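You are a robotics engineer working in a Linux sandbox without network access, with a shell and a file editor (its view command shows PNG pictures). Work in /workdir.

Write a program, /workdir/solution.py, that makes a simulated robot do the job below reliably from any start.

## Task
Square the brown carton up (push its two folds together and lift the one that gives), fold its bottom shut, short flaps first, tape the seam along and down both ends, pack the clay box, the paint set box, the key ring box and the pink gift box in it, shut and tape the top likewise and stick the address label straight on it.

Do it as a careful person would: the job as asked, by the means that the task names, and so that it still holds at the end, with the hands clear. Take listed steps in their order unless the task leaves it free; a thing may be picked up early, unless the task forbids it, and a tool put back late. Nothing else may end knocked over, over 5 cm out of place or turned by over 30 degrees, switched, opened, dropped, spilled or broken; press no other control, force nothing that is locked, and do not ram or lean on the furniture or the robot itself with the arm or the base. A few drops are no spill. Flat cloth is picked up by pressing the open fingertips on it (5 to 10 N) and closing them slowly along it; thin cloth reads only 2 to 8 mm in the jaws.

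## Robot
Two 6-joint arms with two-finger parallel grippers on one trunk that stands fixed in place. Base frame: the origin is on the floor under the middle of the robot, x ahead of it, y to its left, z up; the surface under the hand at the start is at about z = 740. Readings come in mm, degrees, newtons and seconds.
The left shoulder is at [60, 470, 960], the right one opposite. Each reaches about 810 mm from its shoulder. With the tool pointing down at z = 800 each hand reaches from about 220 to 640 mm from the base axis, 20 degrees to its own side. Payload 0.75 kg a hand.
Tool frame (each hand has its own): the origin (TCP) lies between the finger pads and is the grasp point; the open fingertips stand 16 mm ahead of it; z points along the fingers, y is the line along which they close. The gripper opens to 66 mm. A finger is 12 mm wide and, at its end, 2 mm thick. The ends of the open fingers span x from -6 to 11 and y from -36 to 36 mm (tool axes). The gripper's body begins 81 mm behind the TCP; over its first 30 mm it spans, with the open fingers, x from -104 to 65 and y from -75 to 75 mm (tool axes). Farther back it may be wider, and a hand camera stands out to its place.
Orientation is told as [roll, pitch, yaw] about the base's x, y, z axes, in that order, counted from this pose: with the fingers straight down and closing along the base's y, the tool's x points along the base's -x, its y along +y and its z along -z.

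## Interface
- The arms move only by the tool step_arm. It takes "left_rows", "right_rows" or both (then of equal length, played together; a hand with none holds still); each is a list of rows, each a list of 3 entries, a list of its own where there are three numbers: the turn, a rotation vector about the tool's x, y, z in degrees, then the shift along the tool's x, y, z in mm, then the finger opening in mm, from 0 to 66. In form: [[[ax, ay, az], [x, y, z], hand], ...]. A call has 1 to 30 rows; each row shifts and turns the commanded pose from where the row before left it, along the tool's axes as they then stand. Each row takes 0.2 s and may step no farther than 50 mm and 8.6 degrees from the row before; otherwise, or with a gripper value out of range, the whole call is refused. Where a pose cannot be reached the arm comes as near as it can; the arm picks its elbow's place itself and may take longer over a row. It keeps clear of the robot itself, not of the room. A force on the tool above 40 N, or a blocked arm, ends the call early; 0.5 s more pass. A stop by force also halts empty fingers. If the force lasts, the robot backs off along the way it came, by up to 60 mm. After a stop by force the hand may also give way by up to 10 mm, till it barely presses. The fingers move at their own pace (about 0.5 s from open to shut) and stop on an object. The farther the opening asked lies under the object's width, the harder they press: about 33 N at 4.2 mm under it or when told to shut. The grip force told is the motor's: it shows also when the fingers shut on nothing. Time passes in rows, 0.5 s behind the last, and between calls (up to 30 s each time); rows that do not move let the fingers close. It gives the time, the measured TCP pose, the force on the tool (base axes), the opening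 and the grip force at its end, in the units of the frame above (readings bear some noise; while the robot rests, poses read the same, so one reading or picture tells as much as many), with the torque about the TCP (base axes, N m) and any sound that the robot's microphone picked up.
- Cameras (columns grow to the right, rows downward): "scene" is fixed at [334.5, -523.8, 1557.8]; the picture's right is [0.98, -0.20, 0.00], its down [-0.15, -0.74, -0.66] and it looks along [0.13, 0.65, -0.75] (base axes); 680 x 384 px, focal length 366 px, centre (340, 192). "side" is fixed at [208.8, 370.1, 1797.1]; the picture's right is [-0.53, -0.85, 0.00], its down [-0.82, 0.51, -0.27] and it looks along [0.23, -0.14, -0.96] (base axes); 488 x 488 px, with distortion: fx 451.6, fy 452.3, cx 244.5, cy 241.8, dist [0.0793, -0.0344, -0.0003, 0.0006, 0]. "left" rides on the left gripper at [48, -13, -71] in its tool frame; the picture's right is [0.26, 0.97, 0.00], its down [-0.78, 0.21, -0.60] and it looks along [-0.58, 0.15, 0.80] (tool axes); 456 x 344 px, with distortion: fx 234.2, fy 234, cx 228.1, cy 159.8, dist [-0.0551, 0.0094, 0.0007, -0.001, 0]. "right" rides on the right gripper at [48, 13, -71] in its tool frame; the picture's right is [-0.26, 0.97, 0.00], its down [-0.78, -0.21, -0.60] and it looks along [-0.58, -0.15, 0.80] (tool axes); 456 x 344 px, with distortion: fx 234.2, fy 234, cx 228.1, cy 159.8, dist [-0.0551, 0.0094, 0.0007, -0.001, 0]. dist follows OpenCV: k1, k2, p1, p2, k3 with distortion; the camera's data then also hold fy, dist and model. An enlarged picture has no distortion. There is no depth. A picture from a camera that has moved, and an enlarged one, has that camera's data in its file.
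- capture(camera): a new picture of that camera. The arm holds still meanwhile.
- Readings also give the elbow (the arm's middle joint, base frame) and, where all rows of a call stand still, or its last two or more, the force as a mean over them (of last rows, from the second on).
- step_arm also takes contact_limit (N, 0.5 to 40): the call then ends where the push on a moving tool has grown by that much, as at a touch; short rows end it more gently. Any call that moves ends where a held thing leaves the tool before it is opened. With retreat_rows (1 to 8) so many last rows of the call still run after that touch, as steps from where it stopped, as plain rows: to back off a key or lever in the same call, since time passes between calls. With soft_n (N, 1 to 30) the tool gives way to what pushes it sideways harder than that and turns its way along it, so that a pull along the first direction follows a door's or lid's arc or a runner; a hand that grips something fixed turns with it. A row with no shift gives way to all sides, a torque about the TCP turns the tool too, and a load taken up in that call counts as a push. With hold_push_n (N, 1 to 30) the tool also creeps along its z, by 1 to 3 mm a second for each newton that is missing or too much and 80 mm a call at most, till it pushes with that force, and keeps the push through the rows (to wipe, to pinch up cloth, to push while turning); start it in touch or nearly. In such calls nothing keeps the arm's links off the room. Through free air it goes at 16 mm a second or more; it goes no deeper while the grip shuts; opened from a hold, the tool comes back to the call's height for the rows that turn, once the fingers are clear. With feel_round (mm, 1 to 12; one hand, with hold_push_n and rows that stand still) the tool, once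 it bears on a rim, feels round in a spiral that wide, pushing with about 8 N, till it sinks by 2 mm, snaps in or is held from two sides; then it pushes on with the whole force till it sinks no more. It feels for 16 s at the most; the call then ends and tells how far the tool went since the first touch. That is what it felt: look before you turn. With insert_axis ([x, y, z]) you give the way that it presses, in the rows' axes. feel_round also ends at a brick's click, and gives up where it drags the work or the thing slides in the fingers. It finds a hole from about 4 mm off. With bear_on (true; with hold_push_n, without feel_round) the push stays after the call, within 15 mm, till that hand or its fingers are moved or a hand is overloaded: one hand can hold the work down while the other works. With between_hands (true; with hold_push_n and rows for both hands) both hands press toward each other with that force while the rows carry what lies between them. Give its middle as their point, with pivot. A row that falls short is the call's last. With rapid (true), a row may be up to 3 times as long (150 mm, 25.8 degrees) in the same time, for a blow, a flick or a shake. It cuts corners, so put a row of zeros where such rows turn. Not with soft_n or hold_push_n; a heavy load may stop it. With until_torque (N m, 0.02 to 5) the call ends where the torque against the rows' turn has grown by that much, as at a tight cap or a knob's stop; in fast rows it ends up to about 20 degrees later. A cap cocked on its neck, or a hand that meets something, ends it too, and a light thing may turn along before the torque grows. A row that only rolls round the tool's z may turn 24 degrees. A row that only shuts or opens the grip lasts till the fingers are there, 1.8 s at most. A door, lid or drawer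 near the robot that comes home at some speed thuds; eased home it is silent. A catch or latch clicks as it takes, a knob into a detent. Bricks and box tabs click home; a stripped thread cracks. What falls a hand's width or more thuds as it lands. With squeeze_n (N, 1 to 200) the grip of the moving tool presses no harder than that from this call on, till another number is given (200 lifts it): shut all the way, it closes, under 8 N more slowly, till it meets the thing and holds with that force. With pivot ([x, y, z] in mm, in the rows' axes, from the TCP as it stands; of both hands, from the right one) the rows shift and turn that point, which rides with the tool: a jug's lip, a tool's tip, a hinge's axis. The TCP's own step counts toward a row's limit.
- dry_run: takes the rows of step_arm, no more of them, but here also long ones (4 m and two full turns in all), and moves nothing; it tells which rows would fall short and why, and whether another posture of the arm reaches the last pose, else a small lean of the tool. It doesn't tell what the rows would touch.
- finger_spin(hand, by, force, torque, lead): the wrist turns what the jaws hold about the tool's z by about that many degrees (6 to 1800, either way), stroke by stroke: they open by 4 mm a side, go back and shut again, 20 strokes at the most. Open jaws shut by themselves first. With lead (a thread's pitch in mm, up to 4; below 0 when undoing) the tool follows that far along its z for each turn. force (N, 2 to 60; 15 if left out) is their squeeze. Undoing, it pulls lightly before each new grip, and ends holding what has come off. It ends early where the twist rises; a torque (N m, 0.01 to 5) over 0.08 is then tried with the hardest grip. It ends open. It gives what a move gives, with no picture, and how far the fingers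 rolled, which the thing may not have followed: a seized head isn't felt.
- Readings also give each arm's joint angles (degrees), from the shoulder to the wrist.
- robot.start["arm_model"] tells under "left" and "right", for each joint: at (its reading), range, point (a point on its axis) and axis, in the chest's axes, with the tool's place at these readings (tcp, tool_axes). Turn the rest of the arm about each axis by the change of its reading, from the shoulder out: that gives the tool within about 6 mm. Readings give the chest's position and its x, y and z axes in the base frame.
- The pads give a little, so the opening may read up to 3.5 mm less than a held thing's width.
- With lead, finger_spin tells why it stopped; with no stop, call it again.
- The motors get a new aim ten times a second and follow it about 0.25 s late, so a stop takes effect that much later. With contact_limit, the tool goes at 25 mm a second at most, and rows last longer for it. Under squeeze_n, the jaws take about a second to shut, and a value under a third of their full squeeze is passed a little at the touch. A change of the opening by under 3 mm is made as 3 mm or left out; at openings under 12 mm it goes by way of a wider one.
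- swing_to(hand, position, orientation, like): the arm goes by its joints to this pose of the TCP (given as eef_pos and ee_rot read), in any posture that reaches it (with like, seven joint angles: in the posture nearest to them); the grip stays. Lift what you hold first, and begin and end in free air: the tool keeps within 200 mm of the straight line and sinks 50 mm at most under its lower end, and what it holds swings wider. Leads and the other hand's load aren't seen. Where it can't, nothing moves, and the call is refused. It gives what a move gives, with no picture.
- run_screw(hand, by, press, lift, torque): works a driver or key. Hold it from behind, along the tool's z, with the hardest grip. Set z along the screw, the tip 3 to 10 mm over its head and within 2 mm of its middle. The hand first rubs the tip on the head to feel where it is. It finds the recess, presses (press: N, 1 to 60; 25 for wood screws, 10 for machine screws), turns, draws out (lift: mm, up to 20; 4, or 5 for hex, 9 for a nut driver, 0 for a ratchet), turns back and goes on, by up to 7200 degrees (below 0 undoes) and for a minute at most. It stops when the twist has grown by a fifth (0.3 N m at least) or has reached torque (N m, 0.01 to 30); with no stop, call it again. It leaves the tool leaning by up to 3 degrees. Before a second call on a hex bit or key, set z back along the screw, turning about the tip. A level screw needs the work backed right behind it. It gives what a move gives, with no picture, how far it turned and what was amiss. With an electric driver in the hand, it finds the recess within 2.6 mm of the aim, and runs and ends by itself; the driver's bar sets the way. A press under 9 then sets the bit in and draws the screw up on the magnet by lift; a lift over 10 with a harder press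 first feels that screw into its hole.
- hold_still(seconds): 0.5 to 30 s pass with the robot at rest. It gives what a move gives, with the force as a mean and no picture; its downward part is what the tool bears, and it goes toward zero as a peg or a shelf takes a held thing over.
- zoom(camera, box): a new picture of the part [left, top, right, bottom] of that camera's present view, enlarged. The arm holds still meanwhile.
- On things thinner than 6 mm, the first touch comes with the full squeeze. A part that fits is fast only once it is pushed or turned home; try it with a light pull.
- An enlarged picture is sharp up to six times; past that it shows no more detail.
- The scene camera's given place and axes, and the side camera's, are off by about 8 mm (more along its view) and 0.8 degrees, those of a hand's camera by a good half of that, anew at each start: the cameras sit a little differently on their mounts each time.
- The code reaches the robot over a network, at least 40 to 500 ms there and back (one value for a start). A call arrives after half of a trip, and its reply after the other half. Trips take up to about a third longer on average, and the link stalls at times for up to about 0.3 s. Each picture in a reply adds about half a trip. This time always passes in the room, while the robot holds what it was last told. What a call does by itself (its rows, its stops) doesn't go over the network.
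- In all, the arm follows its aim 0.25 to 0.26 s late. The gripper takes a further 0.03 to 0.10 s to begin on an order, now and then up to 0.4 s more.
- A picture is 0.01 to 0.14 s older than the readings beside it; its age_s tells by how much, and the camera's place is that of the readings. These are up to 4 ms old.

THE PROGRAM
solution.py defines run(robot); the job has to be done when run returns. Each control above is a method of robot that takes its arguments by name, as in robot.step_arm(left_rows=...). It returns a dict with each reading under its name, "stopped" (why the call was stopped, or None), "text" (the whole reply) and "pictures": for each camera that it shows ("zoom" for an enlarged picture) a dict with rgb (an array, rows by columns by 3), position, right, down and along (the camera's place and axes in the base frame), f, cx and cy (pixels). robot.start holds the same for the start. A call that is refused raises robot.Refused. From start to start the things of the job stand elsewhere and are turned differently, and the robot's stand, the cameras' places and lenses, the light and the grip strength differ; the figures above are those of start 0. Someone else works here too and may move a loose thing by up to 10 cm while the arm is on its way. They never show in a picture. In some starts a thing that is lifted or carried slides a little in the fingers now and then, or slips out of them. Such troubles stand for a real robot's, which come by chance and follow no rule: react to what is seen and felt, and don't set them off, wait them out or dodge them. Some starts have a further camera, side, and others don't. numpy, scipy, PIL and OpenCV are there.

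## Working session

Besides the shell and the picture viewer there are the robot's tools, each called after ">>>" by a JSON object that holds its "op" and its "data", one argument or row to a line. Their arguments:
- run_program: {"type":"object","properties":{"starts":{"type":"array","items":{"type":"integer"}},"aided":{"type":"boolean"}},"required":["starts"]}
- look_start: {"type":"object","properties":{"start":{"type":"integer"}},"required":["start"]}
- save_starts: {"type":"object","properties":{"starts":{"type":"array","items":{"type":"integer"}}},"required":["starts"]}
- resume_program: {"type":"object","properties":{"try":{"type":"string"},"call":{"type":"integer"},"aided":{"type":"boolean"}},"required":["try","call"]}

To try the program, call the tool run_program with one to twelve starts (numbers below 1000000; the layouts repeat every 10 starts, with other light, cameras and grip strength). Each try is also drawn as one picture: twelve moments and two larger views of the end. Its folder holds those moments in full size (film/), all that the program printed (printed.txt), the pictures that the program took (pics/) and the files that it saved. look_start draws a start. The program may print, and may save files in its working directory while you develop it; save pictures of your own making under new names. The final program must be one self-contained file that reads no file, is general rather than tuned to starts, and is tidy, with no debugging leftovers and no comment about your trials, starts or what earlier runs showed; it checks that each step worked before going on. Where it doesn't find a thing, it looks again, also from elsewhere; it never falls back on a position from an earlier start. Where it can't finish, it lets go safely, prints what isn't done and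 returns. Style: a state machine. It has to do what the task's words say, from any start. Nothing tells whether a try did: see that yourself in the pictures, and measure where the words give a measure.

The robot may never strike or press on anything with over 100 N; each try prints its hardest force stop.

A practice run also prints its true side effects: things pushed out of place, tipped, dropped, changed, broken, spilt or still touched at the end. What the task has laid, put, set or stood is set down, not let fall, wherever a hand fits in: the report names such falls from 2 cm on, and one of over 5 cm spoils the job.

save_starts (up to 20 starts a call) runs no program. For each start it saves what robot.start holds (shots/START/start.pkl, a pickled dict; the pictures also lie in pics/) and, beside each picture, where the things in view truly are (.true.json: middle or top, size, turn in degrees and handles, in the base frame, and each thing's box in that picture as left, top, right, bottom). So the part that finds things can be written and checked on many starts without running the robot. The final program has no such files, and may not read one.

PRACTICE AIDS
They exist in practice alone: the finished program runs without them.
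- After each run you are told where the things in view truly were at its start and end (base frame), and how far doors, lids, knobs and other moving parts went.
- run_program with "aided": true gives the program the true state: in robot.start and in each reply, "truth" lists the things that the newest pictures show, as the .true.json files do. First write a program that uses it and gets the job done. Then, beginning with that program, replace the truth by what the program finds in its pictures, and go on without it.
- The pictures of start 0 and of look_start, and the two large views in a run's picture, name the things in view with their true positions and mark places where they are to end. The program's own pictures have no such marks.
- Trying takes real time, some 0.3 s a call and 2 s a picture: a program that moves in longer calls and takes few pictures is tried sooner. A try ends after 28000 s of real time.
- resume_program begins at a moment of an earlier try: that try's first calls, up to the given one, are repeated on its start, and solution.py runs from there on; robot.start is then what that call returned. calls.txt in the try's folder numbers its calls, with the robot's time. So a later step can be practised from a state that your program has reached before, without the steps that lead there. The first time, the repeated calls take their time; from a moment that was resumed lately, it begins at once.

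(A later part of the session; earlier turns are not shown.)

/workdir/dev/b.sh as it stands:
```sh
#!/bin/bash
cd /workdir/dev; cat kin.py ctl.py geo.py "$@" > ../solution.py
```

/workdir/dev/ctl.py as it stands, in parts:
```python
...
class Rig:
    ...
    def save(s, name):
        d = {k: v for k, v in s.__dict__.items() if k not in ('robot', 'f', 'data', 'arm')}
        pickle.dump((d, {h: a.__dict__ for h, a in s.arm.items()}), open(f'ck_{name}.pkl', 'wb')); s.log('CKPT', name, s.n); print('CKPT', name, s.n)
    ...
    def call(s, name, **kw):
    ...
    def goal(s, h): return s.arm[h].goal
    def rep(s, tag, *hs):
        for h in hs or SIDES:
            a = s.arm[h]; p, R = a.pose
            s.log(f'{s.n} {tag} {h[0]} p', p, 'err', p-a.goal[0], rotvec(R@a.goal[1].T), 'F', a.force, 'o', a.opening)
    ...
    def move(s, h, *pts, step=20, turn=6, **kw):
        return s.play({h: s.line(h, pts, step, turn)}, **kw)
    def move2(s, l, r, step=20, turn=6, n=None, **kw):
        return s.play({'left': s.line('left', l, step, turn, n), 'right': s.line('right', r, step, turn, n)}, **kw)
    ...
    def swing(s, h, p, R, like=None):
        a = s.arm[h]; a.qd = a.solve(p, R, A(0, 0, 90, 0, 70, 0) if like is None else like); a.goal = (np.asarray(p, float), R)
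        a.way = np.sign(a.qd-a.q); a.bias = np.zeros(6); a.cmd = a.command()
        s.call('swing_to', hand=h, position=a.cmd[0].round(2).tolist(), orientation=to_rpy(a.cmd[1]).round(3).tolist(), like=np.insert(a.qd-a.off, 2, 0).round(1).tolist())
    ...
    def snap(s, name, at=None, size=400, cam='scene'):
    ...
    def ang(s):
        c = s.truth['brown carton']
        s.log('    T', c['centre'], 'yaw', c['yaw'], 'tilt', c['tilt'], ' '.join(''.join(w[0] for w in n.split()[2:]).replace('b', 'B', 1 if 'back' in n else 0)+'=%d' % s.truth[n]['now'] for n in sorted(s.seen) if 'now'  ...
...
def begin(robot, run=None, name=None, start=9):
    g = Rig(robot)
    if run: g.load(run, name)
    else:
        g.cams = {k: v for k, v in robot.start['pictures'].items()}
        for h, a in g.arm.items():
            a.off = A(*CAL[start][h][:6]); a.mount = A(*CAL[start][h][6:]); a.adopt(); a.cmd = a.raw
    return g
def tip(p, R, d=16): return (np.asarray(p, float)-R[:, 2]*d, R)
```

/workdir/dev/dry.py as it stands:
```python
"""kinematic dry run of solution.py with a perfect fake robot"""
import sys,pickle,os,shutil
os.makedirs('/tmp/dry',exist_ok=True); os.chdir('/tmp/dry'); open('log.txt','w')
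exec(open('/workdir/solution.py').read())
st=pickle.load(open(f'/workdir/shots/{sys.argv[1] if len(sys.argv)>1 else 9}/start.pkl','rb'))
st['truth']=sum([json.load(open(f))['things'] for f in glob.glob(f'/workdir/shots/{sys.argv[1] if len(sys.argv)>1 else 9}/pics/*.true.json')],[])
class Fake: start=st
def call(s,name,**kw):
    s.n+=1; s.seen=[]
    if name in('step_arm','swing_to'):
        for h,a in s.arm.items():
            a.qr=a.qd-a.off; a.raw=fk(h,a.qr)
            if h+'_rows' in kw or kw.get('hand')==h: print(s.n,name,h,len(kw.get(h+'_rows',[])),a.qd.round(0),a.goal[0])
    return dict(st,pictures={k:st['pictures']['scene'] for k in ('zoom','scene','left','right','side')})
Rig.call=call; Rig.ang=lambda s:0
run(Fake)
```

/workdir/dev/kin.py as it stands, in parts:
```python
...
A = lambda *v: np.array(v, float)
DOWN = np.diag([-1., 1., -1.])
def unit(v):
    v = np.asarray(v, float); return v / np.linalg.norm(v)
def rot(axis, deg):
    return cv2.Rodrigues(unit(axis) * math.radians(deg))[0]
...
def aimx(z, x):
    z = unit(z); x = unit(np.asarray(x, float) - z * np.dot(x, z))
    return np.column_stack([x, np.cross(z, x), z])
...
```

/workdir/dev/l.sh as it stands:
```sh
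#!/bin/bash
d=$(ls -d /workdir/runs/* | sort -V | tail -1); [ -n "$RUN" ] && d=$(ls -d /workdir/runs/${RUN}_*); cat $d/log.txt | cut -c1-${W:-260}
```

```bash
cd /workdir/dev; ./l.sh; python3 mos.py 3 420 's0*.jpg'
```

```text
3 low l p [420.3 229.1 776.4] err [0.3 1.1 0.4] [0.2 0.1 0.1] F [1.  0.1 3.9] o 65.9
3 low r p [ 383.7 -179.8  769.8] err [-1.5  0.5 -2.1] [-0.3  0.2  0.4] F [-3.9 -3.6  5.1] o 0.0
4 down l p [419.2 228.1 760.1] err [-0.8  2.1  0.1] [0.3 0.3 0. ] F [-5.7  3.9  2.9] o 65.9
4 down r p [ 383.7 -180.1  758.3] err [-1.4  0.2 -1.5] [-0.3  0.1  0.3] F [-3.5 -3.5  5.3] o 0.0
    T [430.0, 100.0, 742.0] yaw -90.0 tilt 0 Bbf=0 Btf=0 Bw=178 fbf=0 ftf=0 lbf=0 ltf=0 lw=2
6 push l p [420.7 213.1 760.4] err [0.7 1.1 0.4] [ 0.1  0.  -0.4] F [-6.9  4.7  3. ] o 65.9
6 push r p [ 387.7 -167.3  757.7] err [ 0.5 -3.  -2.2] [-0.1 -0.1  0. ] F [-3.8 -5.5  4.3] o 0.0
    T [431.0, 103.0, 742.0] yaw -90.0 tilt 0 Bbf=0 Btf=0 Bw=178 fbf=0 ftf=0 lbf=0 ltf=0 lw=2
8 th14 l p [423.3 212.8 760.5] err [ 3.3  7.4 -0.9] [0.5 0.2 0.7] F [ 5.8 -0.8 -4.3] o 65.9
8 th14 r p [ 395.2 -169.1  784.2] err [ 1.6 -4.8 -3.1] [-0.6  0.1 -0.4] F [ 5.2  1.9 -8.4] o 0.0
[ 36.7  28.5 130.5 -24.8 -29.4  50.3] [ 37.2  28.2 130.4 -25.  -29.6  50.8]
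    T [433.0, 102.0, 747.0] yaw -89.0 tilt 3 Bbf=0 Bw=178 fbf=0 ftf=0 lbf=0 ltf=0 lw=2 rtf=0
10 th40 l p [421.4 197.3 762.8] err [ 1.4  4.2 -0.8] [0.4 0.2 0. ] F [ 5.7 -4.5 -5.6] o 65.9
10 th40 r p [ 407.3 -150.1  835.6] err [ 0.5 -1.2 -0.2] [-0.1  0.1 -0.4] F [-4.8 -1.7  4.4] o 0.0
[ 33.2  26.3 130.2 -35.3 -42.4  43.6] [ 33.2  26.4 130.1 -35.6 -42.7  43.6]
    T [452.0, 95.0, 742.0] yaw -87.0 tilt 0 Bbf=0 Btf=0 Bw=178 fbf=0 ftf=0 lbf=0 ltf=0 lw=2
12 th70 l p [419.  177.9 765.8] err [-1.  -0.9 -0.1] [ 0.4 -0.1 -0.2] F [ 5.9 -4.3 -4.3] o 65.9
12 th70 r p [ 416.9 -112.7  867.6] err [-0.8 -2.1 -0.6] [-0.1  0.2  0.3] F [-0.4 -1.  -6.7] o 0.0
[ 33.3  28.5 124.  -42.3 -50.   39.2] [ 33.6  28.6 123.7 -41.5 -49.9  38.9]
    T [452.0, 95.0, 742.0] yaw -87.0 tilt 0 Bbf=0 Btf=0 Bw=178 fbf=0 ftf=0 lbf=0 ltf=0 lw=2
14 th90 l p [420.2 168.3 767.1] err [ 0.2 -1.  -0.2] [ 0.4 -0.1 -0.1] F [ 1.6 -1.5  3.6] o 65.9
14 th90 r p [417.8 -80.5 875.2] err [ 0.1 -1.6 -1.7] [-0.   0.1 -0. ] F [-4.6 -4.6  3.1] o 0.0
[ 37.7  29.1 119.8 -38.7 -45.9  40. ] [ 37.9  28.9 119.6 -38.5 -45.7  40. ]
    T [452.0, 95.0, 742.0] yaw -87.0 tilt 0 Bbf=0 Btf=0 Bw=178 fbf=0 ftf=0 lbf=0 ltf=0 lw=2
CKPT sq 15
    T [452.0, 95.0, 742.0] yaw -87.0 tilt 0 Bbf=0 Btf=0 Bw=178 fbf=0 ftf=0 lbf=0 ltf=0 lw=2
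    T [452.0, 95.0, 742.0] yaw -87.0 tilt 0 Bbf=0 Btf=0 Bw=178 fbf=0 ftf=0 lbf=0 ltf=0 lw=2
    T [452.0, 95.0, 742.0] yaw -87.0 tilt 0 Bbf=0 Btf=0 Bw=178 fbf=0 ftf=0 lbf=0 ltf=0 lw=2
/workdir/runs/016_start9 9 (945, 1260, 3)
```

View /workdir/pics/m.png

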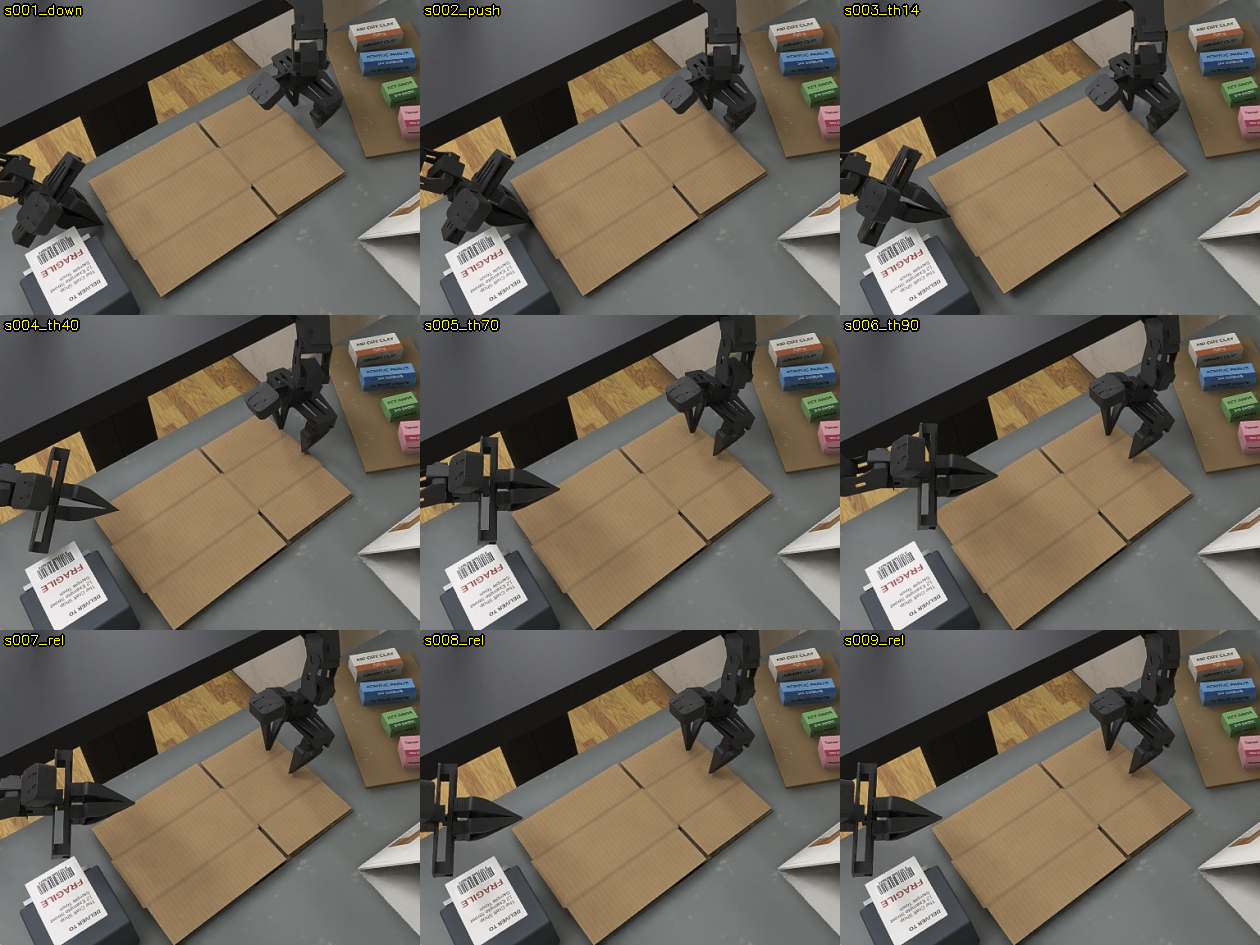

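```bash
cd /workdir/dev; cat > t9.py <<'EOF'
def run(robot):
    g = begin(robot); C = A(430, 40, 800)
    RL = aimx(-Z, Y)
    RR = aimx(unit(A(.577,.7,-1)), Z)@rot(Z,225)
    RH = aimx(unit(A(.45,1,-.35)), Z)@rot(Z,200)
    g.swing('left', *tip(A(420, 230, 830), RL))
    g.swing('right', *tip(A(385, -150, 870), RH), like=A(38,31,130,-21,-24,55))
    g.move2([tip(A(420, 228, 760), RL)], [tip(A(385, -168, 800), RR)+(0,), tip(A(392, -172, 760), RR)], step=12); g.rep('low')
    g.move2([tip(A(420, 226, 743), RL)], [tip(A(398, -172, 748), RR)], step=5); g.rep('down')
    g.move2([tip(A(420, 212, 743), RL)], [tip(A(400, -156, 748), RR)], step=3); g.rep('push')
    g.save('touch')
    for d in (6, 12, 18, 24, 30, 36, 42):
        ok = g.move2([tip(A(420, 212-d, 743), RL)], [tip(A(400, -156+d, 753), RR)], step=3); g.rep(f'd{d}')
        g.snap(f'd{d}', C, 520); g.ang()
        if not ok or abs(g.truth['brown carton back wall']['now']) < 170: break
EOF
./b.sh t9.py
```

```text
(no output)
```

>>> {"op": "run_program", "data": {
  "starts": [9],
  "aided": true
}}

```text
start 9: the program ran to its end; ended at 21 s after 19 calls; force stops 0; side effects: carton is still touched; carton right is still touched; carton left is still touched; carton back is still touched; picture: runs/017_start9/film.png
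truly, at the start (base frame, mm): brown carton middle [430.0, 100.0, 742.0], turned -90.0 degrees; clay box middle [344.0, 476.0, 765.0], turned 67.0 degrees; brown carton inside top [385.0, 100.0, 818.0], turned -90.0 degrees; paint set box middle [415.0, 441.0, 763.0], turned 60.0 degrees; key ring box middle [487.0, 406.0, 761.0], turned 70.0 degrees; pink gift box middle [559.0, 371.0, 767.0], turned 57.0 degrees; address label middle [469.0, -250.0, 815.0], turned -90.0 degrees; brown carton back bottom flap middle [341.0, -50.0, 751.0], turned to 0.0 degrees (shut 90.0, open 0.0); brown carton back wall middle [430.0, -50.0, 751.0], turned to 178.0 degrees (shut 90.0, open 0.0); brown carton front bottom flap middle [341.0, 100.0, 742.0], turned to 0.0 degrees (shut 90.0, open 0.0); brown carton left bottom flap middle [345.0, 135.0, 748.0], turned to 0.0 degrees (shut 90.0, open 0.0); order ware board middle [449.0, 419.0, 744.0], turned 64.0 degrees; brown carton left wall middle [430.0, 135.0, 748.0], turned to 2.0 degrees (shut 90.0, open 0.0); door lever middle [89.0, 671.0, 1021.0], turned to -0.0 degrees (shut 0.0, open 40.0); brown carton back top flap middle [519.0, -50.0, 751.0], turned to 0.0 degrees (shut 90.0, open 0.0); brown carton front top flap middle [519.0, 100.0, 742.0], turned to 0.0 degrees (shut 90.0, open 0.0)
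truly, at the end (base frame, mm): brown carton middle [449.0, 104.0, 742.0], turned -89.0 degrees; clay box middle [344.0, 476.0, 765.0], turned 67.0 degrees; brown carton inside top [404.0, 103.0, 818.0], turned -89.0 degrees; paint set box middle [415.0, 441.0, 763.0], turned 60.0 degrees; key ring box middle [487.0, 406.0, 761.0], turned 70.0 degrees; pink gift box middle [559.0, 371.0, 767.0], turned 57.0 degrees; address label middle [469.0, -250.0, 815.0], turned -90.0 degrees; brown carton left wall middle [448.0, 139.0, 748.0], turned to 2.0 degrees (shut 90.0, open 0.0); brown carton right wall middle [452.0, -82.0, 744.0], turned to 2.0 degrees (shut 90.0, open 0.0); brown carton right bottom flap middle [367.0, -83.0, 744.0], turned to -0.0 degrees (shut 90.0, open 0.0); brown carton left bottom flap middle [363.0, 137.0, 748.0], turned to 0.0 degrees (shut 90.0, open 0.0); label feeder middle [495.0, -250.0, 777.0], turned -90.0 degrees; brown carton back wall middle [451.0, -46.0, 751.0], turned to 178.0 degrees (shut 90.0, open 0.0); brown carton left top flap middle [533.0, 140.0, 748.0], turned to 0.0 degrees (shut 90.0, open 0.0); brown carton back bottom flap middle [363.0, -48.0, 751.0], turned to 0.0 degrees (shut 90.0, open 0.0); brown carton front bottom flap middle [360.0, 102.0, 742.0], turned to 0.1 degrees (shut 90.0, open 0.0)
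truly, parts that move: brown carton back bottom flap turns from 90 (shut) to 0 (open) degrees: 0 at the start, 0 to 0 on the way, 0 at the end; brown carton back wall turns from 90 (shut) to 0 (open) degrees: 178 at the start, 178 to 178 on the way, 178 at the end; brown carton front bottom flap turns from 90 (shut) to 0 (open) degrees: 0 at the start, 0 to 0.1 on the way, 0.1 at the end; brown carton left bottom flap turns from 90 (shut) to 0 (open) degrees: 0 at the start, 0 to 0 on the way, 0 at the end; brown carton left wall turns from 90 (shut) to 0 (open) degrees: 2 at the start, 2 to 2 on the way, 2 at the end; door lever turns from 0 (shut) to 40 (open) degrees: -0 at the start, -0 to -0 on the way, -0 at the end; brown carton back top flap turns from 90 (shut) to 0 (open) degrees: 0 at the start, 0 to 0 on the way, 0 at the end; brown carton front top flap turns from 90 (shut) to 0 (open) degrees: 0 at the start, 0 to 0 on the way, 0 at the end
CKPT touch 5
```

```bash
cd /workdir/dev; ./l.sh; python3 mos.py 3 420 's0*.jpg'
```

```text
3 low l p [418.3 230.5 774.5] err [-1.7  2.5 -1.5] [0.3 0.3 0.1] F [-4.4  3.6  2.7] o 65.9
3 low r p [ 384.1 -180.   769.9] err [-1.1  0.3 -1.9] [-0.2  0.1  0.4] F [-3.9 -3.6  5.1] o 0.0
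4 down l p [420.6 227.1 760.1] err [0.6 1.1 1.1] [ 0.  -0.1  0. ] F [-4.6  3.3  2.9] o 65.9
4 down r p [ 389.5 -179.5  758.6] err [-1.6  0.7 -1.3] [-0.3  0.2  0.3] F [-4.3 -2.7  5.8] o 0.0
5 push l p [420.1 213.5 758.4] err [ 0.1  1.5 -0.6] [0.2 0.1 0.1] F [-6.3  5.5  1.6] o 65.9
5 push r p [ 393.9 -166.7  758. ] err [ 0.8 -2.4 -1.9] [-0.1  0.1 -0.2] F [-5.3 -5.   5. ] o 0.0
CKPT touch 5
6 d6 l p [421.4 212.8 757.6] err [ 1.4  6.8 -1.4] [0.5 0.4 0.3] F [-6.9  8.3  4.6] o 65.9
6 d6 r p [ 395.8 -166.9  760.8] err [ 2.6 -8.6 -4. ] [-0.5  0.6 -1. ] F [-1.2 -3.4 -8.9] o 0.0
    T [432.0, 103.0, 743.0] yaw -90.0 tilt 1 Bbf=0 Btf=0 Bw=178 fbf=0 ftf=0 lbf=0 ltf=0 lw=2
8 d12 l p [423.7 212.2 757.1] err [ 3.7 12.2 -1.9] [0.8 0.5 0.5] F [-7.8 10.3  5.6] o 65.9
8 d12 r p [ 399.2 -167.1  759.9] err [  6.  -14.8  -4.9] [-0.7  0.6 -1.9] F [ -4.1 -10.9   4.6] o 0.0
    T [434.0, 102.0, 742.0] yaw -90.0 tilt 0 Bbf=0 Btf=0 Bw=178 fbf=0 ftf=0 lbf=0 ltf=0 lw=2
10 d18 l p [426.5 211.2 757.5] err [ 6.5 17.2 -1.5] [1.2 0.6 0.6] F [-10.   15.1   4.9] o 65.9
10 d18 r p [ 401.6 -167.7  757.7] err [  8.5 -21.4  -7.2] [-1.   1.  -2.7] F [ -4.5 -14.4   4.5] o 0.0
    T [437.0, 101.0, 742.0] yaw -89.0 tilt 0 Bbf=0 Btf=0 Bw=178 fbf=0 ftf=0 lbf=0 ltf=0 lw=2
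12 d24 l p [428.7 211.3 757.4] err [ 8.7 23.3 -1.6] [1.5 0.7 0.9] F [-10.   17.6   8.7] o 65.9
12 d24 r p [ 404.  -167.9  756.8] err [ 10.9 -27.6  -8.1] [-1.4  1.2 -3.3] F [ -6.3 -17.8   6.5] o 0.0
    T [439.0, 102.0, 742.0] yaw -89.0 tilt 0 Bbf=0 Btf=0 Bw=178 fbf=0 ftf=0 lbf=0 ltf=0 lw=2
14 d30 l p [432.3 212.3 757.4] err [12.3 30.3 -1.6] [2.  0.8 0.9] F [-11.6  20.8  10.6] o 65.9
14 d30 r p [ 408.6 -166.3  757.7] err [ 15.4 -32.   -7.1] [-1.5  1.1 -3.9] F [ -6.9 -22.3  10.2] o 0.0
    T [442.0, 102.0, 742.0] yaw -89.0 tilt 0 Bbf=0 Btf=0 Bw=178 fbf=0 ftf=0 lbf=0 ltf=0 lw=2
16 d36 l p [434.1 213.  756.6] err [14.1 37.  -2.4] [2.3 0.9 1.2] F [-9.7 23.1 10.8] o 65.9
16 d36 r p [ 412.  -165.8  756.9] err [ 18.9 -37.5  -7.9] [-1.9  1.3 -4.4] F [ -8.8 -26.2  12.1] o 0.0
    T [445.0, 103.0, 742.0] yaw -89.0 tilt 0 Bbf=0 Btf=0 Bw=178 fbf=0 ftf=0 lbf=0 ltf=0 lw=2
18 d42 l p [438.4 213.7 756.9] err [18.4 43.7 -2.1] [2.8 0.8 1.3] F [-13.6  28.2  16. ] o 65.9
18 d42 r p [ 417.  -165.4  757.7] err [ 23.8 -43.1  -7.1] [-1.8  1.3 -5.5] F [-10.7 -28.   14. ] o 0.0
    T [449.0, 104.0, 742.0] yaw -89.0 tilt 0 Bbf=0 Btf=0 Bw=178 fbf=0 ftf=0 lbf=0 ltf=0 lw=2
/workdir/runs/017_start9 7 (945, 1260, 3)
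```

```bash
cd /workdir/dev; cat >> geo.py <<'EOF'
def at(P, R, local):
    return (np.asarray(P, float)-R@np.asarray(local, float), R)
EOF
cat > t10.py <<'EOF'
def run(robot):
    g = begin(robot); C = A(430, 40, 800)
    # slide the carton toward the robot and to the left with two fingertips
    R0 = DOWN
    g.swing('left', *tip(A(430, 130, 800), R0)); g.swing('right', *tip(A(430, -80, 800), R0))
    g.move2([tip(A(430, 130, 747), R0)], [tip(A(430, -80, 750), R0)], step=8); g.rep('press')
    g.move2([tip(A(380, 190, 747), R0)], [tip(A(380, -20, 750), R0)], step=8); g.rep('slid')
    g.move2([tip(A(380, 190, 820), R0)], [tip(A(380, -20, 820), R0)], step=12)
    g.snap('slid', C, 520); g.ang()
    c = g.truth['brown carton']; G = rot(Z, c['yaw']+90); O = A(*c['centre'][:2], 0)
    RL = G@rot(X, -15)@DOWN; RR = G@rot(X, 15)@DOWN
    L = lambda y, z: at(O+G@A(0, y, z), RL, (0, 33, 16))
    Rr = lambda y, z: at(O+G@A(0, y, z), RR, (0, -33, 16))
    g.move2([L(116, 800), L(116, 755)], [Rr(-266, 800), Rr(-266, 755)], step=12)
    g.move2([L(116, 740)], [Rr(-266, 747.5)], step=4); g.rep('down')
    g.snap('down', C, 520); g.ang()
    g.save('touch'); g.O, g.G = O, G
    for d in (8, 16, 24, 32, 40):
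        ok = g.move2([L(116-d, 740+d*.05)], [Rr(-266+d, 747.5+d*.15)], step=3); g.rep(f'd{d}')
        g.snap(f'd{d}', C, 520); g.ang()
        if not ok or abs(g.truth['brown carton back wall']['now']) < 170: break
    g.snap('r', cam='right'); g.snap('l', cam='left')
EOF
./b.sh t10.py; python3 dry.py
```

```text
1 swing_to left 0 [43. 39. 78. -0. 63. 43.] [430. 130. 816.]
2 swing_to right 0 [47. 46. 65.  0. 69. 47.] [430. -80. 816.]
3 step_arm left 7 [43. 45. 79. -0. 56. 43.] [430. 130. 763.]
3 step_arm right 7 [47. 51. 66.  0. 63. 47.] [430. -80. 766.]
4 step_arm left 10 [ 41.  33. 102.  -0.  44.  41.] [380. 190. 763.]
4 step_arm right 10 [55. 54. 60.  0. 66. 55.] [380. -20. 766.]
5 step_arm left 7 [ 41.  25. 100.  -0.  55.  41.] [380. 190. 836.]
5 step_arm right 7 [55. 48. 57.  0. 74. 55.] [380. -20. 836.]
7 step_arm left 15 [32. 34. 99. 20. 41. 18.] [430.  188.3 779. ]
7 step_arm right 15 [37. 38. 91. 18. 43. 25.] [ 430.  -138.3  779. ]
8 step_arm left 4 [32. 36. 99. 21. 39. 16.] [430.  188.3 764. ]
8 step_arm right 4 [37. 39. 91. 18. 42. 25.] [ 430.  -138.3  771.5]
CKPT touch 9
10 step_arm left 3 [33. 36. 98. 20. 39. 18.] [430.  180.3 764.4]
10 step_arm right 3 [38. 39. 90. 17. 43. 26.] [ 430.  -130.3  772.7]
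12 step_arm left 3 [34. 37. 97. 20. 40. 19.] [430.  172.3 764.8]
12 step_arm right 3 [39. 40. 88. 17. 44. 27.] [ 430.  -122.3  773.9]
14 step_arm left 3 [34. 37. 96. 19. 40. 20.] [430.  164.3 765.2]
14 step_arm right 3 [39. 40. 87. 17. 44. 28.] [ 430.  -114.3  775.1]
16 step_arm left 3 [35. 38. 94. 19. 41. 22.] [430.  156.3 765.6]
16 step_arm right 3 [40. 41. 85. 16. 45. 30.] [ 430.  -106.3  776.3]
18 step_arm left 3 [36. 38. 93. 19. 41. 23.] [430.  148.3 766. ]
18 step_arm right 3 [41. 42. 84. 16. 46. 31.] [430.  -98.3 777.5]
```

>>> {"op": "run_program", "data": {
  "starts": [9],
  "aided": true
}}

```text
start 9: the program ran to its end; ended at 22 s after 21 calls; force stops 0; side effects: carton is still touched; carton back is still touched; picture: runs/018_start9/film.png
truly, at the start (base frame, mm): brown carton middle [430.0, 100.0, 742.0], turned -90.0 degrees; clay box middle [344.0, 476.0, 765.0], turned 67.0 degrees; brown carton inside top [385.0, 100.0, 818.0], turned -90.0 degrees; paint set box middle [415.0, 441.0, 763.0], turned 60.0 degrees; key ring box middle [487.0, 406.0, 761.0], turned 70.0 degrees; pink gift box middle [559.0, 371.0, 767.0], turned 57.0 degrees; address label middle [469.0, -250.0, 815.0], turned -90.0 degrees; brown carton back bottom flap middle [341.0, -50.0, 751.0], turned to 0.0 degrees (shut 90.0, open 0.0); brown carton back wall middle [430.0, -50.0, 751.0], turned to 178.0 degrees (shut 90.0, open 0.0); brown carton front bottom flap middle [341.0, 100.0, 742.0], turned to 0.0 degrees (shut 90.0, open 0.0); brown carton left bottom flap middle [345.0, 135.0, 748.0], turned to 0.0 degrees (shut 90.0, open 0.0); order ware board middle [449.0, 419.0, 744.0], turned 64.0 degrees; brown carton left wall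 middle [430.0, 135.0, 748.0], turned to 2.0 degrees (shut 90.0, open 0.0); door lever middle [89.0, 671.0, 1021.0], turned to -0.0 degrees (shut 0.0, open 40.0); brown carton back top flap middle [519.0, -50.0, 751.0], turned to 0.0 degrees (shut 90.0, open 0.0); brown carton front top flap middle [519.0, 100.0, 742.0], turned to 0.0 degrees (shut 90.0, open 0.0)
truly, at the end (base frame, mm): brown carton middle [417.0, 138.0, 742.0], turned -92.0 degrees; clay box middle [344.0, 476.0, 765.0], turned 67.0 degrees; brown carton inside top [372.0, 139.0, 818.0], turned -92.0 degrees; paint set box middle [415.0, 441.0, 763.0], turned 60.0 degrees; key ring box middle [487.0, 406.0, 761.0], turned 70.0 degrees; pink gift box middle [559.0, 371.0, 767.0], turned 57.0 degrees; address label middle [469.0, -250.0, 815.0], turned -90.0 degrees; brown carton left wall middle [418.0, 173.0, 748.0], turned to 2.0 degrees (shut 90.0, open 0.0); brown carton back wall middle [412.0, -12.0, 751.0], turned to 178.0 degrees (shut 90.0, open 0.0); brown carton left bottom flap middle [333.0, 176.0, 748.0], turned to 0.0 degrees (shut 90.0, open 0.0); brown carton left top flap middle [503.0, 170.0, 748.0], turned to 0.0 degrees (shut 90.0, open 0.0); brown carton back top flap middle [501.0, -15.0, 751.0], turned to 0.0 degrees (shut 90.0, open 0.0); brown carton front bottom flap middle [328.0, 141.0, 742.0], turned to 0.1 degrees (shut 90.0, open 0.0); brown carton front top flap middle [506.0, 135.0, 742.0], turned to 0.0 degrees (shut 90.0, open 0.0); brown carton back bottom flap middle [323.0, -9.0, 751.0], turned to 0.0 degrees (shut 90.0, open 0.0); label feeder middle [495.0, -250.0, 777.0], turned -90.0 degrees
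truly, parts that move: brown carton back bottom flap turns from 90 (shut) to 0 (open) degrees: 0 at the start, 0 to 0 on the way, 0 at the end; brown carton back wall turns from 90 (shut) to 0 (open) degrees: 178 at the start, 178 to 178 on the way, 178 at the end; brown carton front bottom flap turns from 90 (shut) to 0 (open) degrees: 0 at the start, 0 to 0.1 on the way, 0.1 at the end; brown carton left bottom flap turns from 90 (shut) to 0 (open) degrees: 0 at the start, 0 to 0 on the way, 0 at the end; brown carton left wall turns from 90 (shut) to 0 (open) degrees: 2 at the start, 2 to 2 on the way, 2 at the end; door lever turns from 0 (shut) to 40 (open) degrees: -0 at the start, -0 to -0 on the way, -0 at the end; brown carton back top flap turns from 90 (shut) to 0 (open) degrees: 0 at the start, 0 to 0 on the way, 0 at the end; brown carton front top flap turns from 90 (shut) to 0 (open) degrees: 0 at the start, 0 to 0 on the way, 0 at the end
CKPT touch 9
```

```bash
cd /workdir/dev; ./l.sh; python3 mos.py 3 420 's0*.jpg'
```

```text
3 press l p [429.  129.1 765.3] err [-1.  -0.9  2.3] [-0.1  0.  -0. ] F [-1.1  1.3  4.1] o 65.9
3 press r p [432.3 -81.6 769.2] err [ 2.3 -1.6  3.2] [-0.  -0.2 -0.1] F [ 0.3 -0.2  4.9] o 65.9
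4 slid l p [379.3 189.5 764.4] err [-0.7 -0.5  1.4] [-0.1 -0.1 -0.3] F [ 7.1 -7.2 -5.7] o 65.9
4 slid r p [384.4 -23.2 769.1] err [ 4.4 -3.2  3.1] [ 0.1 -0.3 -0.5] F [ -7.7 -12.1   4.9] o 65.7
    T [406.0, 136.0, 742.0] yaw -93.0 tilt 0 Bbf=0 Btf=0 Bw=178 fbf=0 ftf=0 lbf=0 ltf=0 lw=2
8 down l p [409.  225.1 762.8] err [-1.6  0.9 -1.2] [ 0.2  0.3 -0.2] F [-0.8 -0.2  5.7] o 65.9
8 down r p [ 393.2 -102.3  772.2] err [-0.4 -0.3  0.7] [-0.  -0.1  0.1] F [0.3 0.6 3.9] o 65.9
    T [406.0, 136.0, 742.0] yaw -93.0 tilt 0 Bbf=0 Btf=0 Bw=178 fbf=0 ftf=0 lbf=0 ltf=0 lw=2
CKPT touch 9
10 d8 l p [410.7 217.  764. ] err [ 0.5  0.9 -0.4] [-0.   0.2 -0.1] F [-7.3  4.6  1. ] o 65.9
10 d8 r p [394.5 -96.2 773.4] err [ 0.5 -2.3  0.7] [ 0.  -0.1  0. ] F [-6.3 -6.8  2.5] o 65.9
    T [406.0, 136.0, 742.0] yaw -93.0 tilt 0 Bbf=0 Btf=0 Bw=178 fbf=0 ftf=0 lbf=0 ltf=0 lw=2
12 d16 l p [412.2 216.6 763.5] err [ 2.4  8.5 -1.3] [0.4 0.4 0.5] F [-6.9  8.4  2.7] o 65.9
12 d16 r p [398.1 -95.  773.7] err [ 3.7 -9.  -0.2] [-0.6  0.3 -0.4] F [ -8.2 -11.2   3. ] o 65.9
    T [407.0, 137.0, 742.0] yaw -93.0 tilt 0 Bbf=0 Btf=0 Bw=178 fbf=0 ftf=0 lbf=0 ltf=0 lw=2
14 d24 l p [414.5 216.9 762.7] err [ 5.1 16.7 -2.5] [0.9 0.7 1.4] F [-8.8 12.6  6.7] o 65.9
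14 d24 r p [403.3 -94.1 773.1] err [  8.5 -16.1  -2. ] [-1.2  0.5 -0.9] F [ -9.1 -16.9   6.4] o 65.9
    T [410.0, 138.0, 742.0] yaw -93.0 tilt 0 Bbf=0 Btf=0 Bw=178 fbf=0 ftf=0 lbf=0 ltf=0 lw=2
16 d32 l p [418.5 216.9 762.7] err [ 9.5 24.7 -2.9] [1.2 0.7 2.1] F [-8.8 17.3  6.2] o 65.9
16 d32 r p [408.8 -93.9 772.6] err [ 13.6 -23.9  -3.7] [-1.8  0.7 -1.2] F [-10.8 -22.    7.2] o 66.1
    T [413.0, 138.0, 742.0] yaw -92.0 tilt 0 Bbf=0 Btf=0 Bw=178 fbf=0 ftf=0 lbf=0 ltf=0 lw=2
18 d40 l p [421.4 216.7 762.6] err [12.8 32.5 -3.4] [1.6 0.8 2.5] F [-11.6  22.3  11.4] o 66.1
18 d40 r p [413.9 -93.5 772.2] err [ 18.3 -31.5  -5.3] [-2.2  0.6 -1.7] F [-13.  -26.3  10.5] o 66.1
    T [417.0, 138.0, 742.0] yaw -92.0 tilt 0 Bbf=0 Btf=0 Bw=178 fbf=0 ftf=0 lbf=0 ltf=0 lw=2
/workdir/runs/018_start9 9 (946, 1260, 3)
```

View /workdir/pics/m.png

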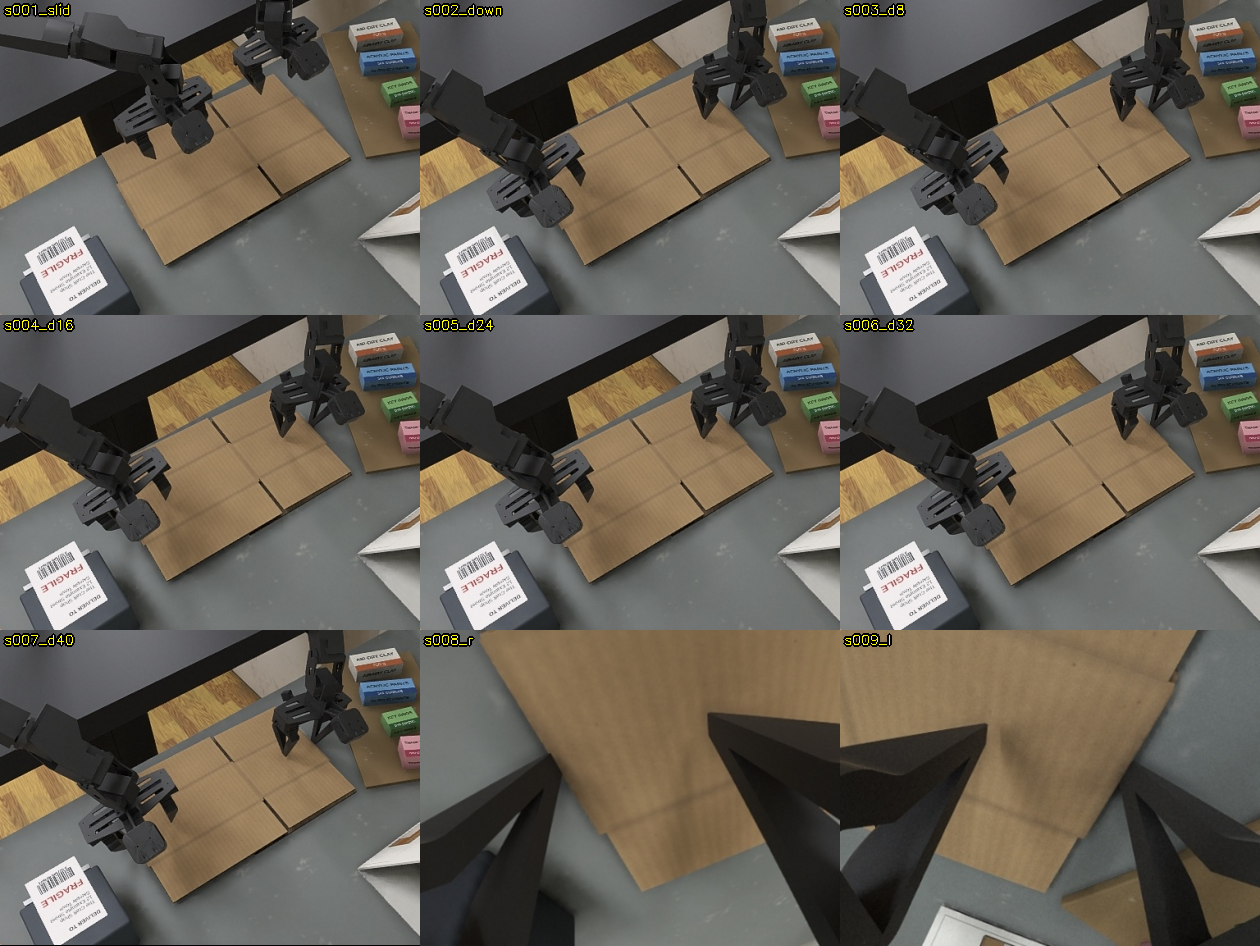

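```bash
cd /workdir/dev; cat > t11.py <<'EOF'
def run(robot):
    g = begin(robot, '018', 'touch'); C = A(430, 40, 800)
    c = g.truth['brown carton']; G = rot(Z, c['yaw']+90); O = A(*c['centre'][:2], 0)
    RL = G@rot(X, -15)@DOWN; RR = G@rot(X, 15)@DOWN
    L = lambda y, z, x=0: at(O+G@A(x, y, z), RL, (0, 33, 16))
    Rr = lambda y, z, x=0: at(O+G@A(x, y, z), RR, (0, -33, 16))
    g.move2([L(116-8, 740)], [Rr(-266+8, 748.5)], step=3)
    for d, z in ((24, 753), (24, 760), (24, 770), (32, 775), (40, 780), (40, 790)):
        ok = g.move2([L(116-d, 741, -(d-8)*.3)], [Rr(-266+d, z, -(d-8)*.4)], step=3); g.rep(f'd{d}')
        g.snap(f'd{d}', C, 520); g.ang()
        if not ok or abs(g.truth['brown carton back wall']['now']) < 170: break
EOF
./b.sh t11.py
```

```text
(no output)
```

>>> {"op": "resume_program", "data": {
  "try": "runs/018_start9",
  "call": 9,
  "aided": true
}}

```text
start 9: the program ran to its end; ended at 26 s after 13 calls; force stops 0; side effects: carton is still touched; carton back is still touched; carton left is still touched; picture: runs/019_start9/film.png
truly, at the start (base frame, mm): brown carton middle [430.0, 100.0, 742.0], turned -90.0 degrees; clay box middle [344.0, 476.0, 765.0], turned 67.0 degrees; brown carton inside top [385.0, 100.0, 818.0], turned -90.0 degrees; paint set box middle [415.0, 441.0, 763.0], turned 60.0 degrees; key ring box middle [487.0, 406.0, 761.0], turned 70.0 degrees; pink gift box middle [559.0, 371.0, 767.0], turned 57.0 degrees; address label middle [469.0, -250.0, 815.0], turned -90.0 degrees; brown carton back bottom flap middle [341.0, -50.0, 751.0], turned to 0.0 degrees (shut 90.0, open 0.0); brown carton back wall middle [430.0, -50.0, 751.0], turned to 178.0 degrees (shut 90.0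, open 0.0); brown carton front bottom flap middle [341.0, 100.0, 742.0], turned to 0.0 degrees (shut 90.0, open 0.0); brown carton left bottom flap middle [345.0, 135.0, 748.0], turned to 0.0 degrees (shut 90.0, open 0.0); order ware board middle [449.0, 419.0, 744.0], turned 64.0 degrees; brown carton left wall middle [430.0, 135.0, 748.0], turned to 2.0 degrees (shut 90.0, open 0.0); door lever middle [89.0, 671.0, 1021.0], turned to -0.0 degrees (shut 0.0, open 40.0); brown carton back top flap middle [519.0, -50.0, 751.0], turned to 0.0 degrees (shut 90.0, open 0.0); brown carton front top flap middle [519.0, 100.0, 742.0], turned to 0.0 degrees (shut 90.0, open 0.0)
truly, at the end (base frame, mm): brown carton middle [410.0, 136.0, 747.0], turned -93.0 degrees; clay box middle [344.0, 476.0, 765.0], turned 67.0 degrees; brown carton inside top [365.0, 142.0, 824.0], turned -93.0 degrees; paint set box middle [415.0, 441.0, 763.0], turned 60.0 degrees; key ring box middle [487.0, 406.0, 761.0], turned 70.0 degrees; pink gift box middle [559.0, 371.0, 767.0], turned 57.0 degrees; address label middle [469.0, -250.0, 815.0], turned -90.0 degrees; brown carton left wall middle [411.0, 172.0, 757.0], turned to 6.1 degrees (shut 90.0, open 0.0); brown carton back wall middle [402.0, -12.0, 775.0], turned to 173.9 degrees (shut 90.0, open 0.0); brown carton left bottom flap middle [327.0, 176.0, 757.0], turned to 0.0 degrees (shut 90.0, open 0.0); brown carton left top flap middle [496.0, 168.0, 757.0], turned to 0.0 degrees (shut 90.0, open 0.0); brown carton right top flap middle [485.0, -52.0, 764.0], turned to -0.0 degrees (shut 90.0, open 0.0); brown carton back top flap middle [491.0, -17.0, 775.0], turned to 0.0 degrees (shut 90.0, open 0.0); brown carton front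 bottom flap middle [321.0, 140.0, 747.0], turned to 0.1 degrees (shut 90.0, open 0.0); brown carton front top flap middle [498.0, 131.0, 747.0], turned to 0.0 degrees (shut 90.0, open 0.0); brown carton back bottom flap middle [313.0, -7.0, 774.0], turned to 0.0 degrees (shut 90.0, open 0.0)
truly, parts that move: brown carton back bottom flap turns from 90 (shut) to 0 (open) degrees: 0 at the start, 0 to 0 on the way, 0 at the end; brown carton back wall turns from 90 (shut) to 0 (open) degrees: 178 at the start, 171.4 to 178 on the way, 173.9 at the end; brown carton front bottom flap turns from 90 (shut) to 0 (open) degrees: 0 at the start, 0 to 0.1 on the way, 0.1 at the end; brown carton left bottom flap turns from 90 (shut) to 0 (open) degrees: 0 at the start, 0 to 0 on the way, 0 at the end; brown carton left wall turns from 90 (shut) to 0 (open) degrees: 2 at the start, 2 to 8.6 on the way, 6.1 at the end; door lever turns from 0 (shut) to 40 (open) degrees: -0 at the start, -0 to -0 on the way, -0 at the end; brown carton back top flap turns from 90 (shut) to 0 (open) degrees: 0 at the start, 0 to 0 on the way, 0 at the end; brown carton front top flap turns from 90 (shut) to 0 (open) degrees: 0 at the start, 0 to 0 on the way, 0 at the end
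```

```bash
cd /workdir/dev; ./l.sh; python3 mos.py 3 420 's0*.jpg'
```

```text
11 d24 l p [411.5 216.4 762.7] err [ 7.  16.  -2.3] [0.6 0.4 1.5] F [-6.9 12.3  6.1] o 65.9
11 d24 r p [398.8 -95.2 773.2] err [ 10.4 -17.6  -3.8] [-1.1  0.4 -1. ] F [ -8.  -14.2   3.5] o 65.9
    T [407.0, 137.0, 742.0] yaw -93.0 tilt 0 Bbf=0 Btf=0 Bw=178 fbf=0 ftf=0 lbf=0 ltf=0 lw=2
13 d24 l p [412.2 216.1 763. ] err [ 7.6 15.6 -2. ] [0.5 0.4 1.6] F [-6.2 11.3  5.5] o 65.9
13 d24 r p [398.1 -94.5 776.3] err [  9.7 -16.9  -7.7] [-1.3  0.4 -1.2] F [ 0.3 -6.2 -7. ] o 65.9
    T [407.0, 137.0, 743.0] yaw -93.0 tilt 0 Bbf=0 Btf=0 Bw=178 fbf=0 ftf=0 lbf=0 ltf=0 lw=2
15 d24 l p [412.2 216.3 763. ] err [ 7.6 15.8 -2. ] [0.6 0.4 1.5] F [-4.8 10.6  5.5] o 65.9
15 d24 r p [398.4 -94.1 786.6] err [ 10.  -16.4  -7.4] [-1.3  0.4 -1.1] F [ 0.8 -7.  -6.9] o 65.9
    T [407.0, 137.0, 746.0] yaw -93.0 tilt 2 Bbf=0 Btf=0 Bw=178 fbf=0 ftf=0 lbf=0 ltf=0 lw=2 rtf=0
17 d32 l p [412.9 215.9 762.8] err [11.2 23.3 -2.2] [0.8 0.4 2.1] F [-8.3 14.9  8.1] o 65.9
17 d32 r p [399.6 -93.7 790.8] err [ 14.  -24.2  -8.2] [-1.8  0.7 -1.3] F [ -2.8 -12.6  -4.4] o 65.9
    T [408.0, 136.0, 742.0] yaw -93.0 tilt 0 Bbf=0 Btf=0 Bw=171 fbf=0 ftf=0 lbf=0 ltf=0 lw=8 rtf=0
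19 d40 l p [415.  215.1 762.5] err [16.1 30.4 -2.5] [1.1 0.4 2.5] F [-8.2 21.1  8.6] o 65.9
19 d40 r p [402.2 -93.5 793.1] err [ 19.3 -32.2 -10.9] [-2.1  0.4 -1.7] F [ -7.4 -20.2  -0.6] o 66.1
    T [409.0, 136.0, 743.0] yaw -93.0 tilt 0 Bbf=0 Btf=0 Bw=171 fbf=0 ftf=0 lbf=0 ltf=0 lw=8 rtf=0
21 d40 l p [415.1 215.3 762.4] err [16.1 30.6 -2.6] [1.1 0.3 2.5] F [-7.8 19.2  8.6] o 65.9
21 d40 r p [402.3 -93.8 801.2] err [ 19.5 -32.4 -12.8] [-2.6  1.1 -1.5] F [ -0.5 -14.   -7.9] o 66.1
    T [410.0, 136.0, 747.0] yaw -93.0 tilt 3 Bbf=0 Btf=0 Bw=173 fbf=0 ftf=0 lbf=0 ltf=0 lw=6 rtf=0
/workdir/runs/019_start9 6 (630, 1260, 3)
```

```bash
cd /workdir/dev
cat > t12.py <<'EOF'
def run(robot):
    g = begin(robot, '018', 'touch'); C = A(420, 60, 800)
    c = g.truth['brown carton']; G = rot(Z, c['yaw']+90); O = A(*c['centre'][:2], 0)
    L = lambda y, z, x=0, t=15, yaw=0: at(O+G@A(x, y, z), G@rot(Z, yaw)@rot(X, -t)@DOWN, (0, 33, 16))
    Rr = lambda y, z, x=0, t=15: at(O+G@A(x, y, z), G@rot(X, t)@DOWN, (0, -33, 16))
    def look(n): g.rep(n); g.snap(n, C, 560); g.ang()
    g.move2([L(116-8, 741, t=22)], [Rr(-266+8, 748.5)], step=3)
    g.move2([L(116-24, 742, -5, t=22)], [Rr(-266+24, 753, -6)], step=3)
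    g.move2([L(116-34, 743, -8, t=22)], [Rr(-266+34, 790, -10)], step=3); look('pop')
    def fold(th, sq=4, under=4):
        t = math.radians(th); return -110-150*math.cos(t)+sq, 743.5+150*math.sin(t)-under
    y, z = fold(17)
    g.move2([L(106, 742, t=22)], [Rr(y, z, t=20)], step=3); look('relax')
    g.move('left', *[L(106+a*.07, 743, t=22-a*.15, yaw=-a) for a in range(10, 91, 10)], step=5); look('turn')
    g.save('turned')
    RL = g.goal('left')[1]; PL = g.goal('left')[0]+RL@A(0, 33, 16)
    for a, b in ((17, 45), (45, 70), (70, 90)):
        ths = np.linspace(a, b, 9)[1:]
        g.move2([at(PL+A(0, -(t-17)*.8, (t-17)*.1), rot(X, -max(0, t-45)*.6)@RL, (0, 33, 16)) for t in ths], [Rr(fold(t)[0]-(t-17)*.8-t*.1, fold(t, under=4+t*.15)[1], t=min(45, t+3)) for t in ths], n=1)
        look(f'th{b}')
    g.save('sq')
    g.move('right', (g.goal('right')[0]+A(0, -30, 10),), step=6); look('rel')
    g.move('right', (g.goal('right')[0]+A(0, -50, 30),), step=6); look('rel')
    g.call('hold_still', seconds=5); look('rel')
EOF
./b.sh t12.py; python3 dry.py | tail -12
```

```text
14 step_arm right 9 [44. 34. 93. 21. 40. 32.] [394.3 -87.6 809.7]
16 step_arm left 18 [ 32.  32. 105.   5.  50. -64.] [381.6 249.7 763.7]
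CKPT turned 17
18 step_arm left 8 [ 35.  34. 102.   6.  52. -62.] [381.6 227.3 766.5]
18 step_arm right 8 [ 36.  24. 107.  66.  37. -12.] [394.1 -90.6 873.5]
20 step_arm left 8 [ 31.  32. 107.  24.  44. -82.] [381.6 212.6 767.9]
20 step_arm right 8 [ 39.  24. 100.  58.  38.   1.] [395.8 -58.4 904.6]
22 step_arm left 8 [  27.   32.  110.   43.   42. -102.] [381.6 200.6 768. ]
22 step_arm right 8 [43. 27. 93. 54. 38.  8.] [397.6 -25.2 910.6]
CKPT sq 23
24 step_arm right 6 [40. 23. 98. 55. 39.  5.] [397.6 -55.2 920.6]
26 step_arm right 10 [ 34.  15. 104.  53.  45.   3.] [ 397.6 -105.2  950.6]
```

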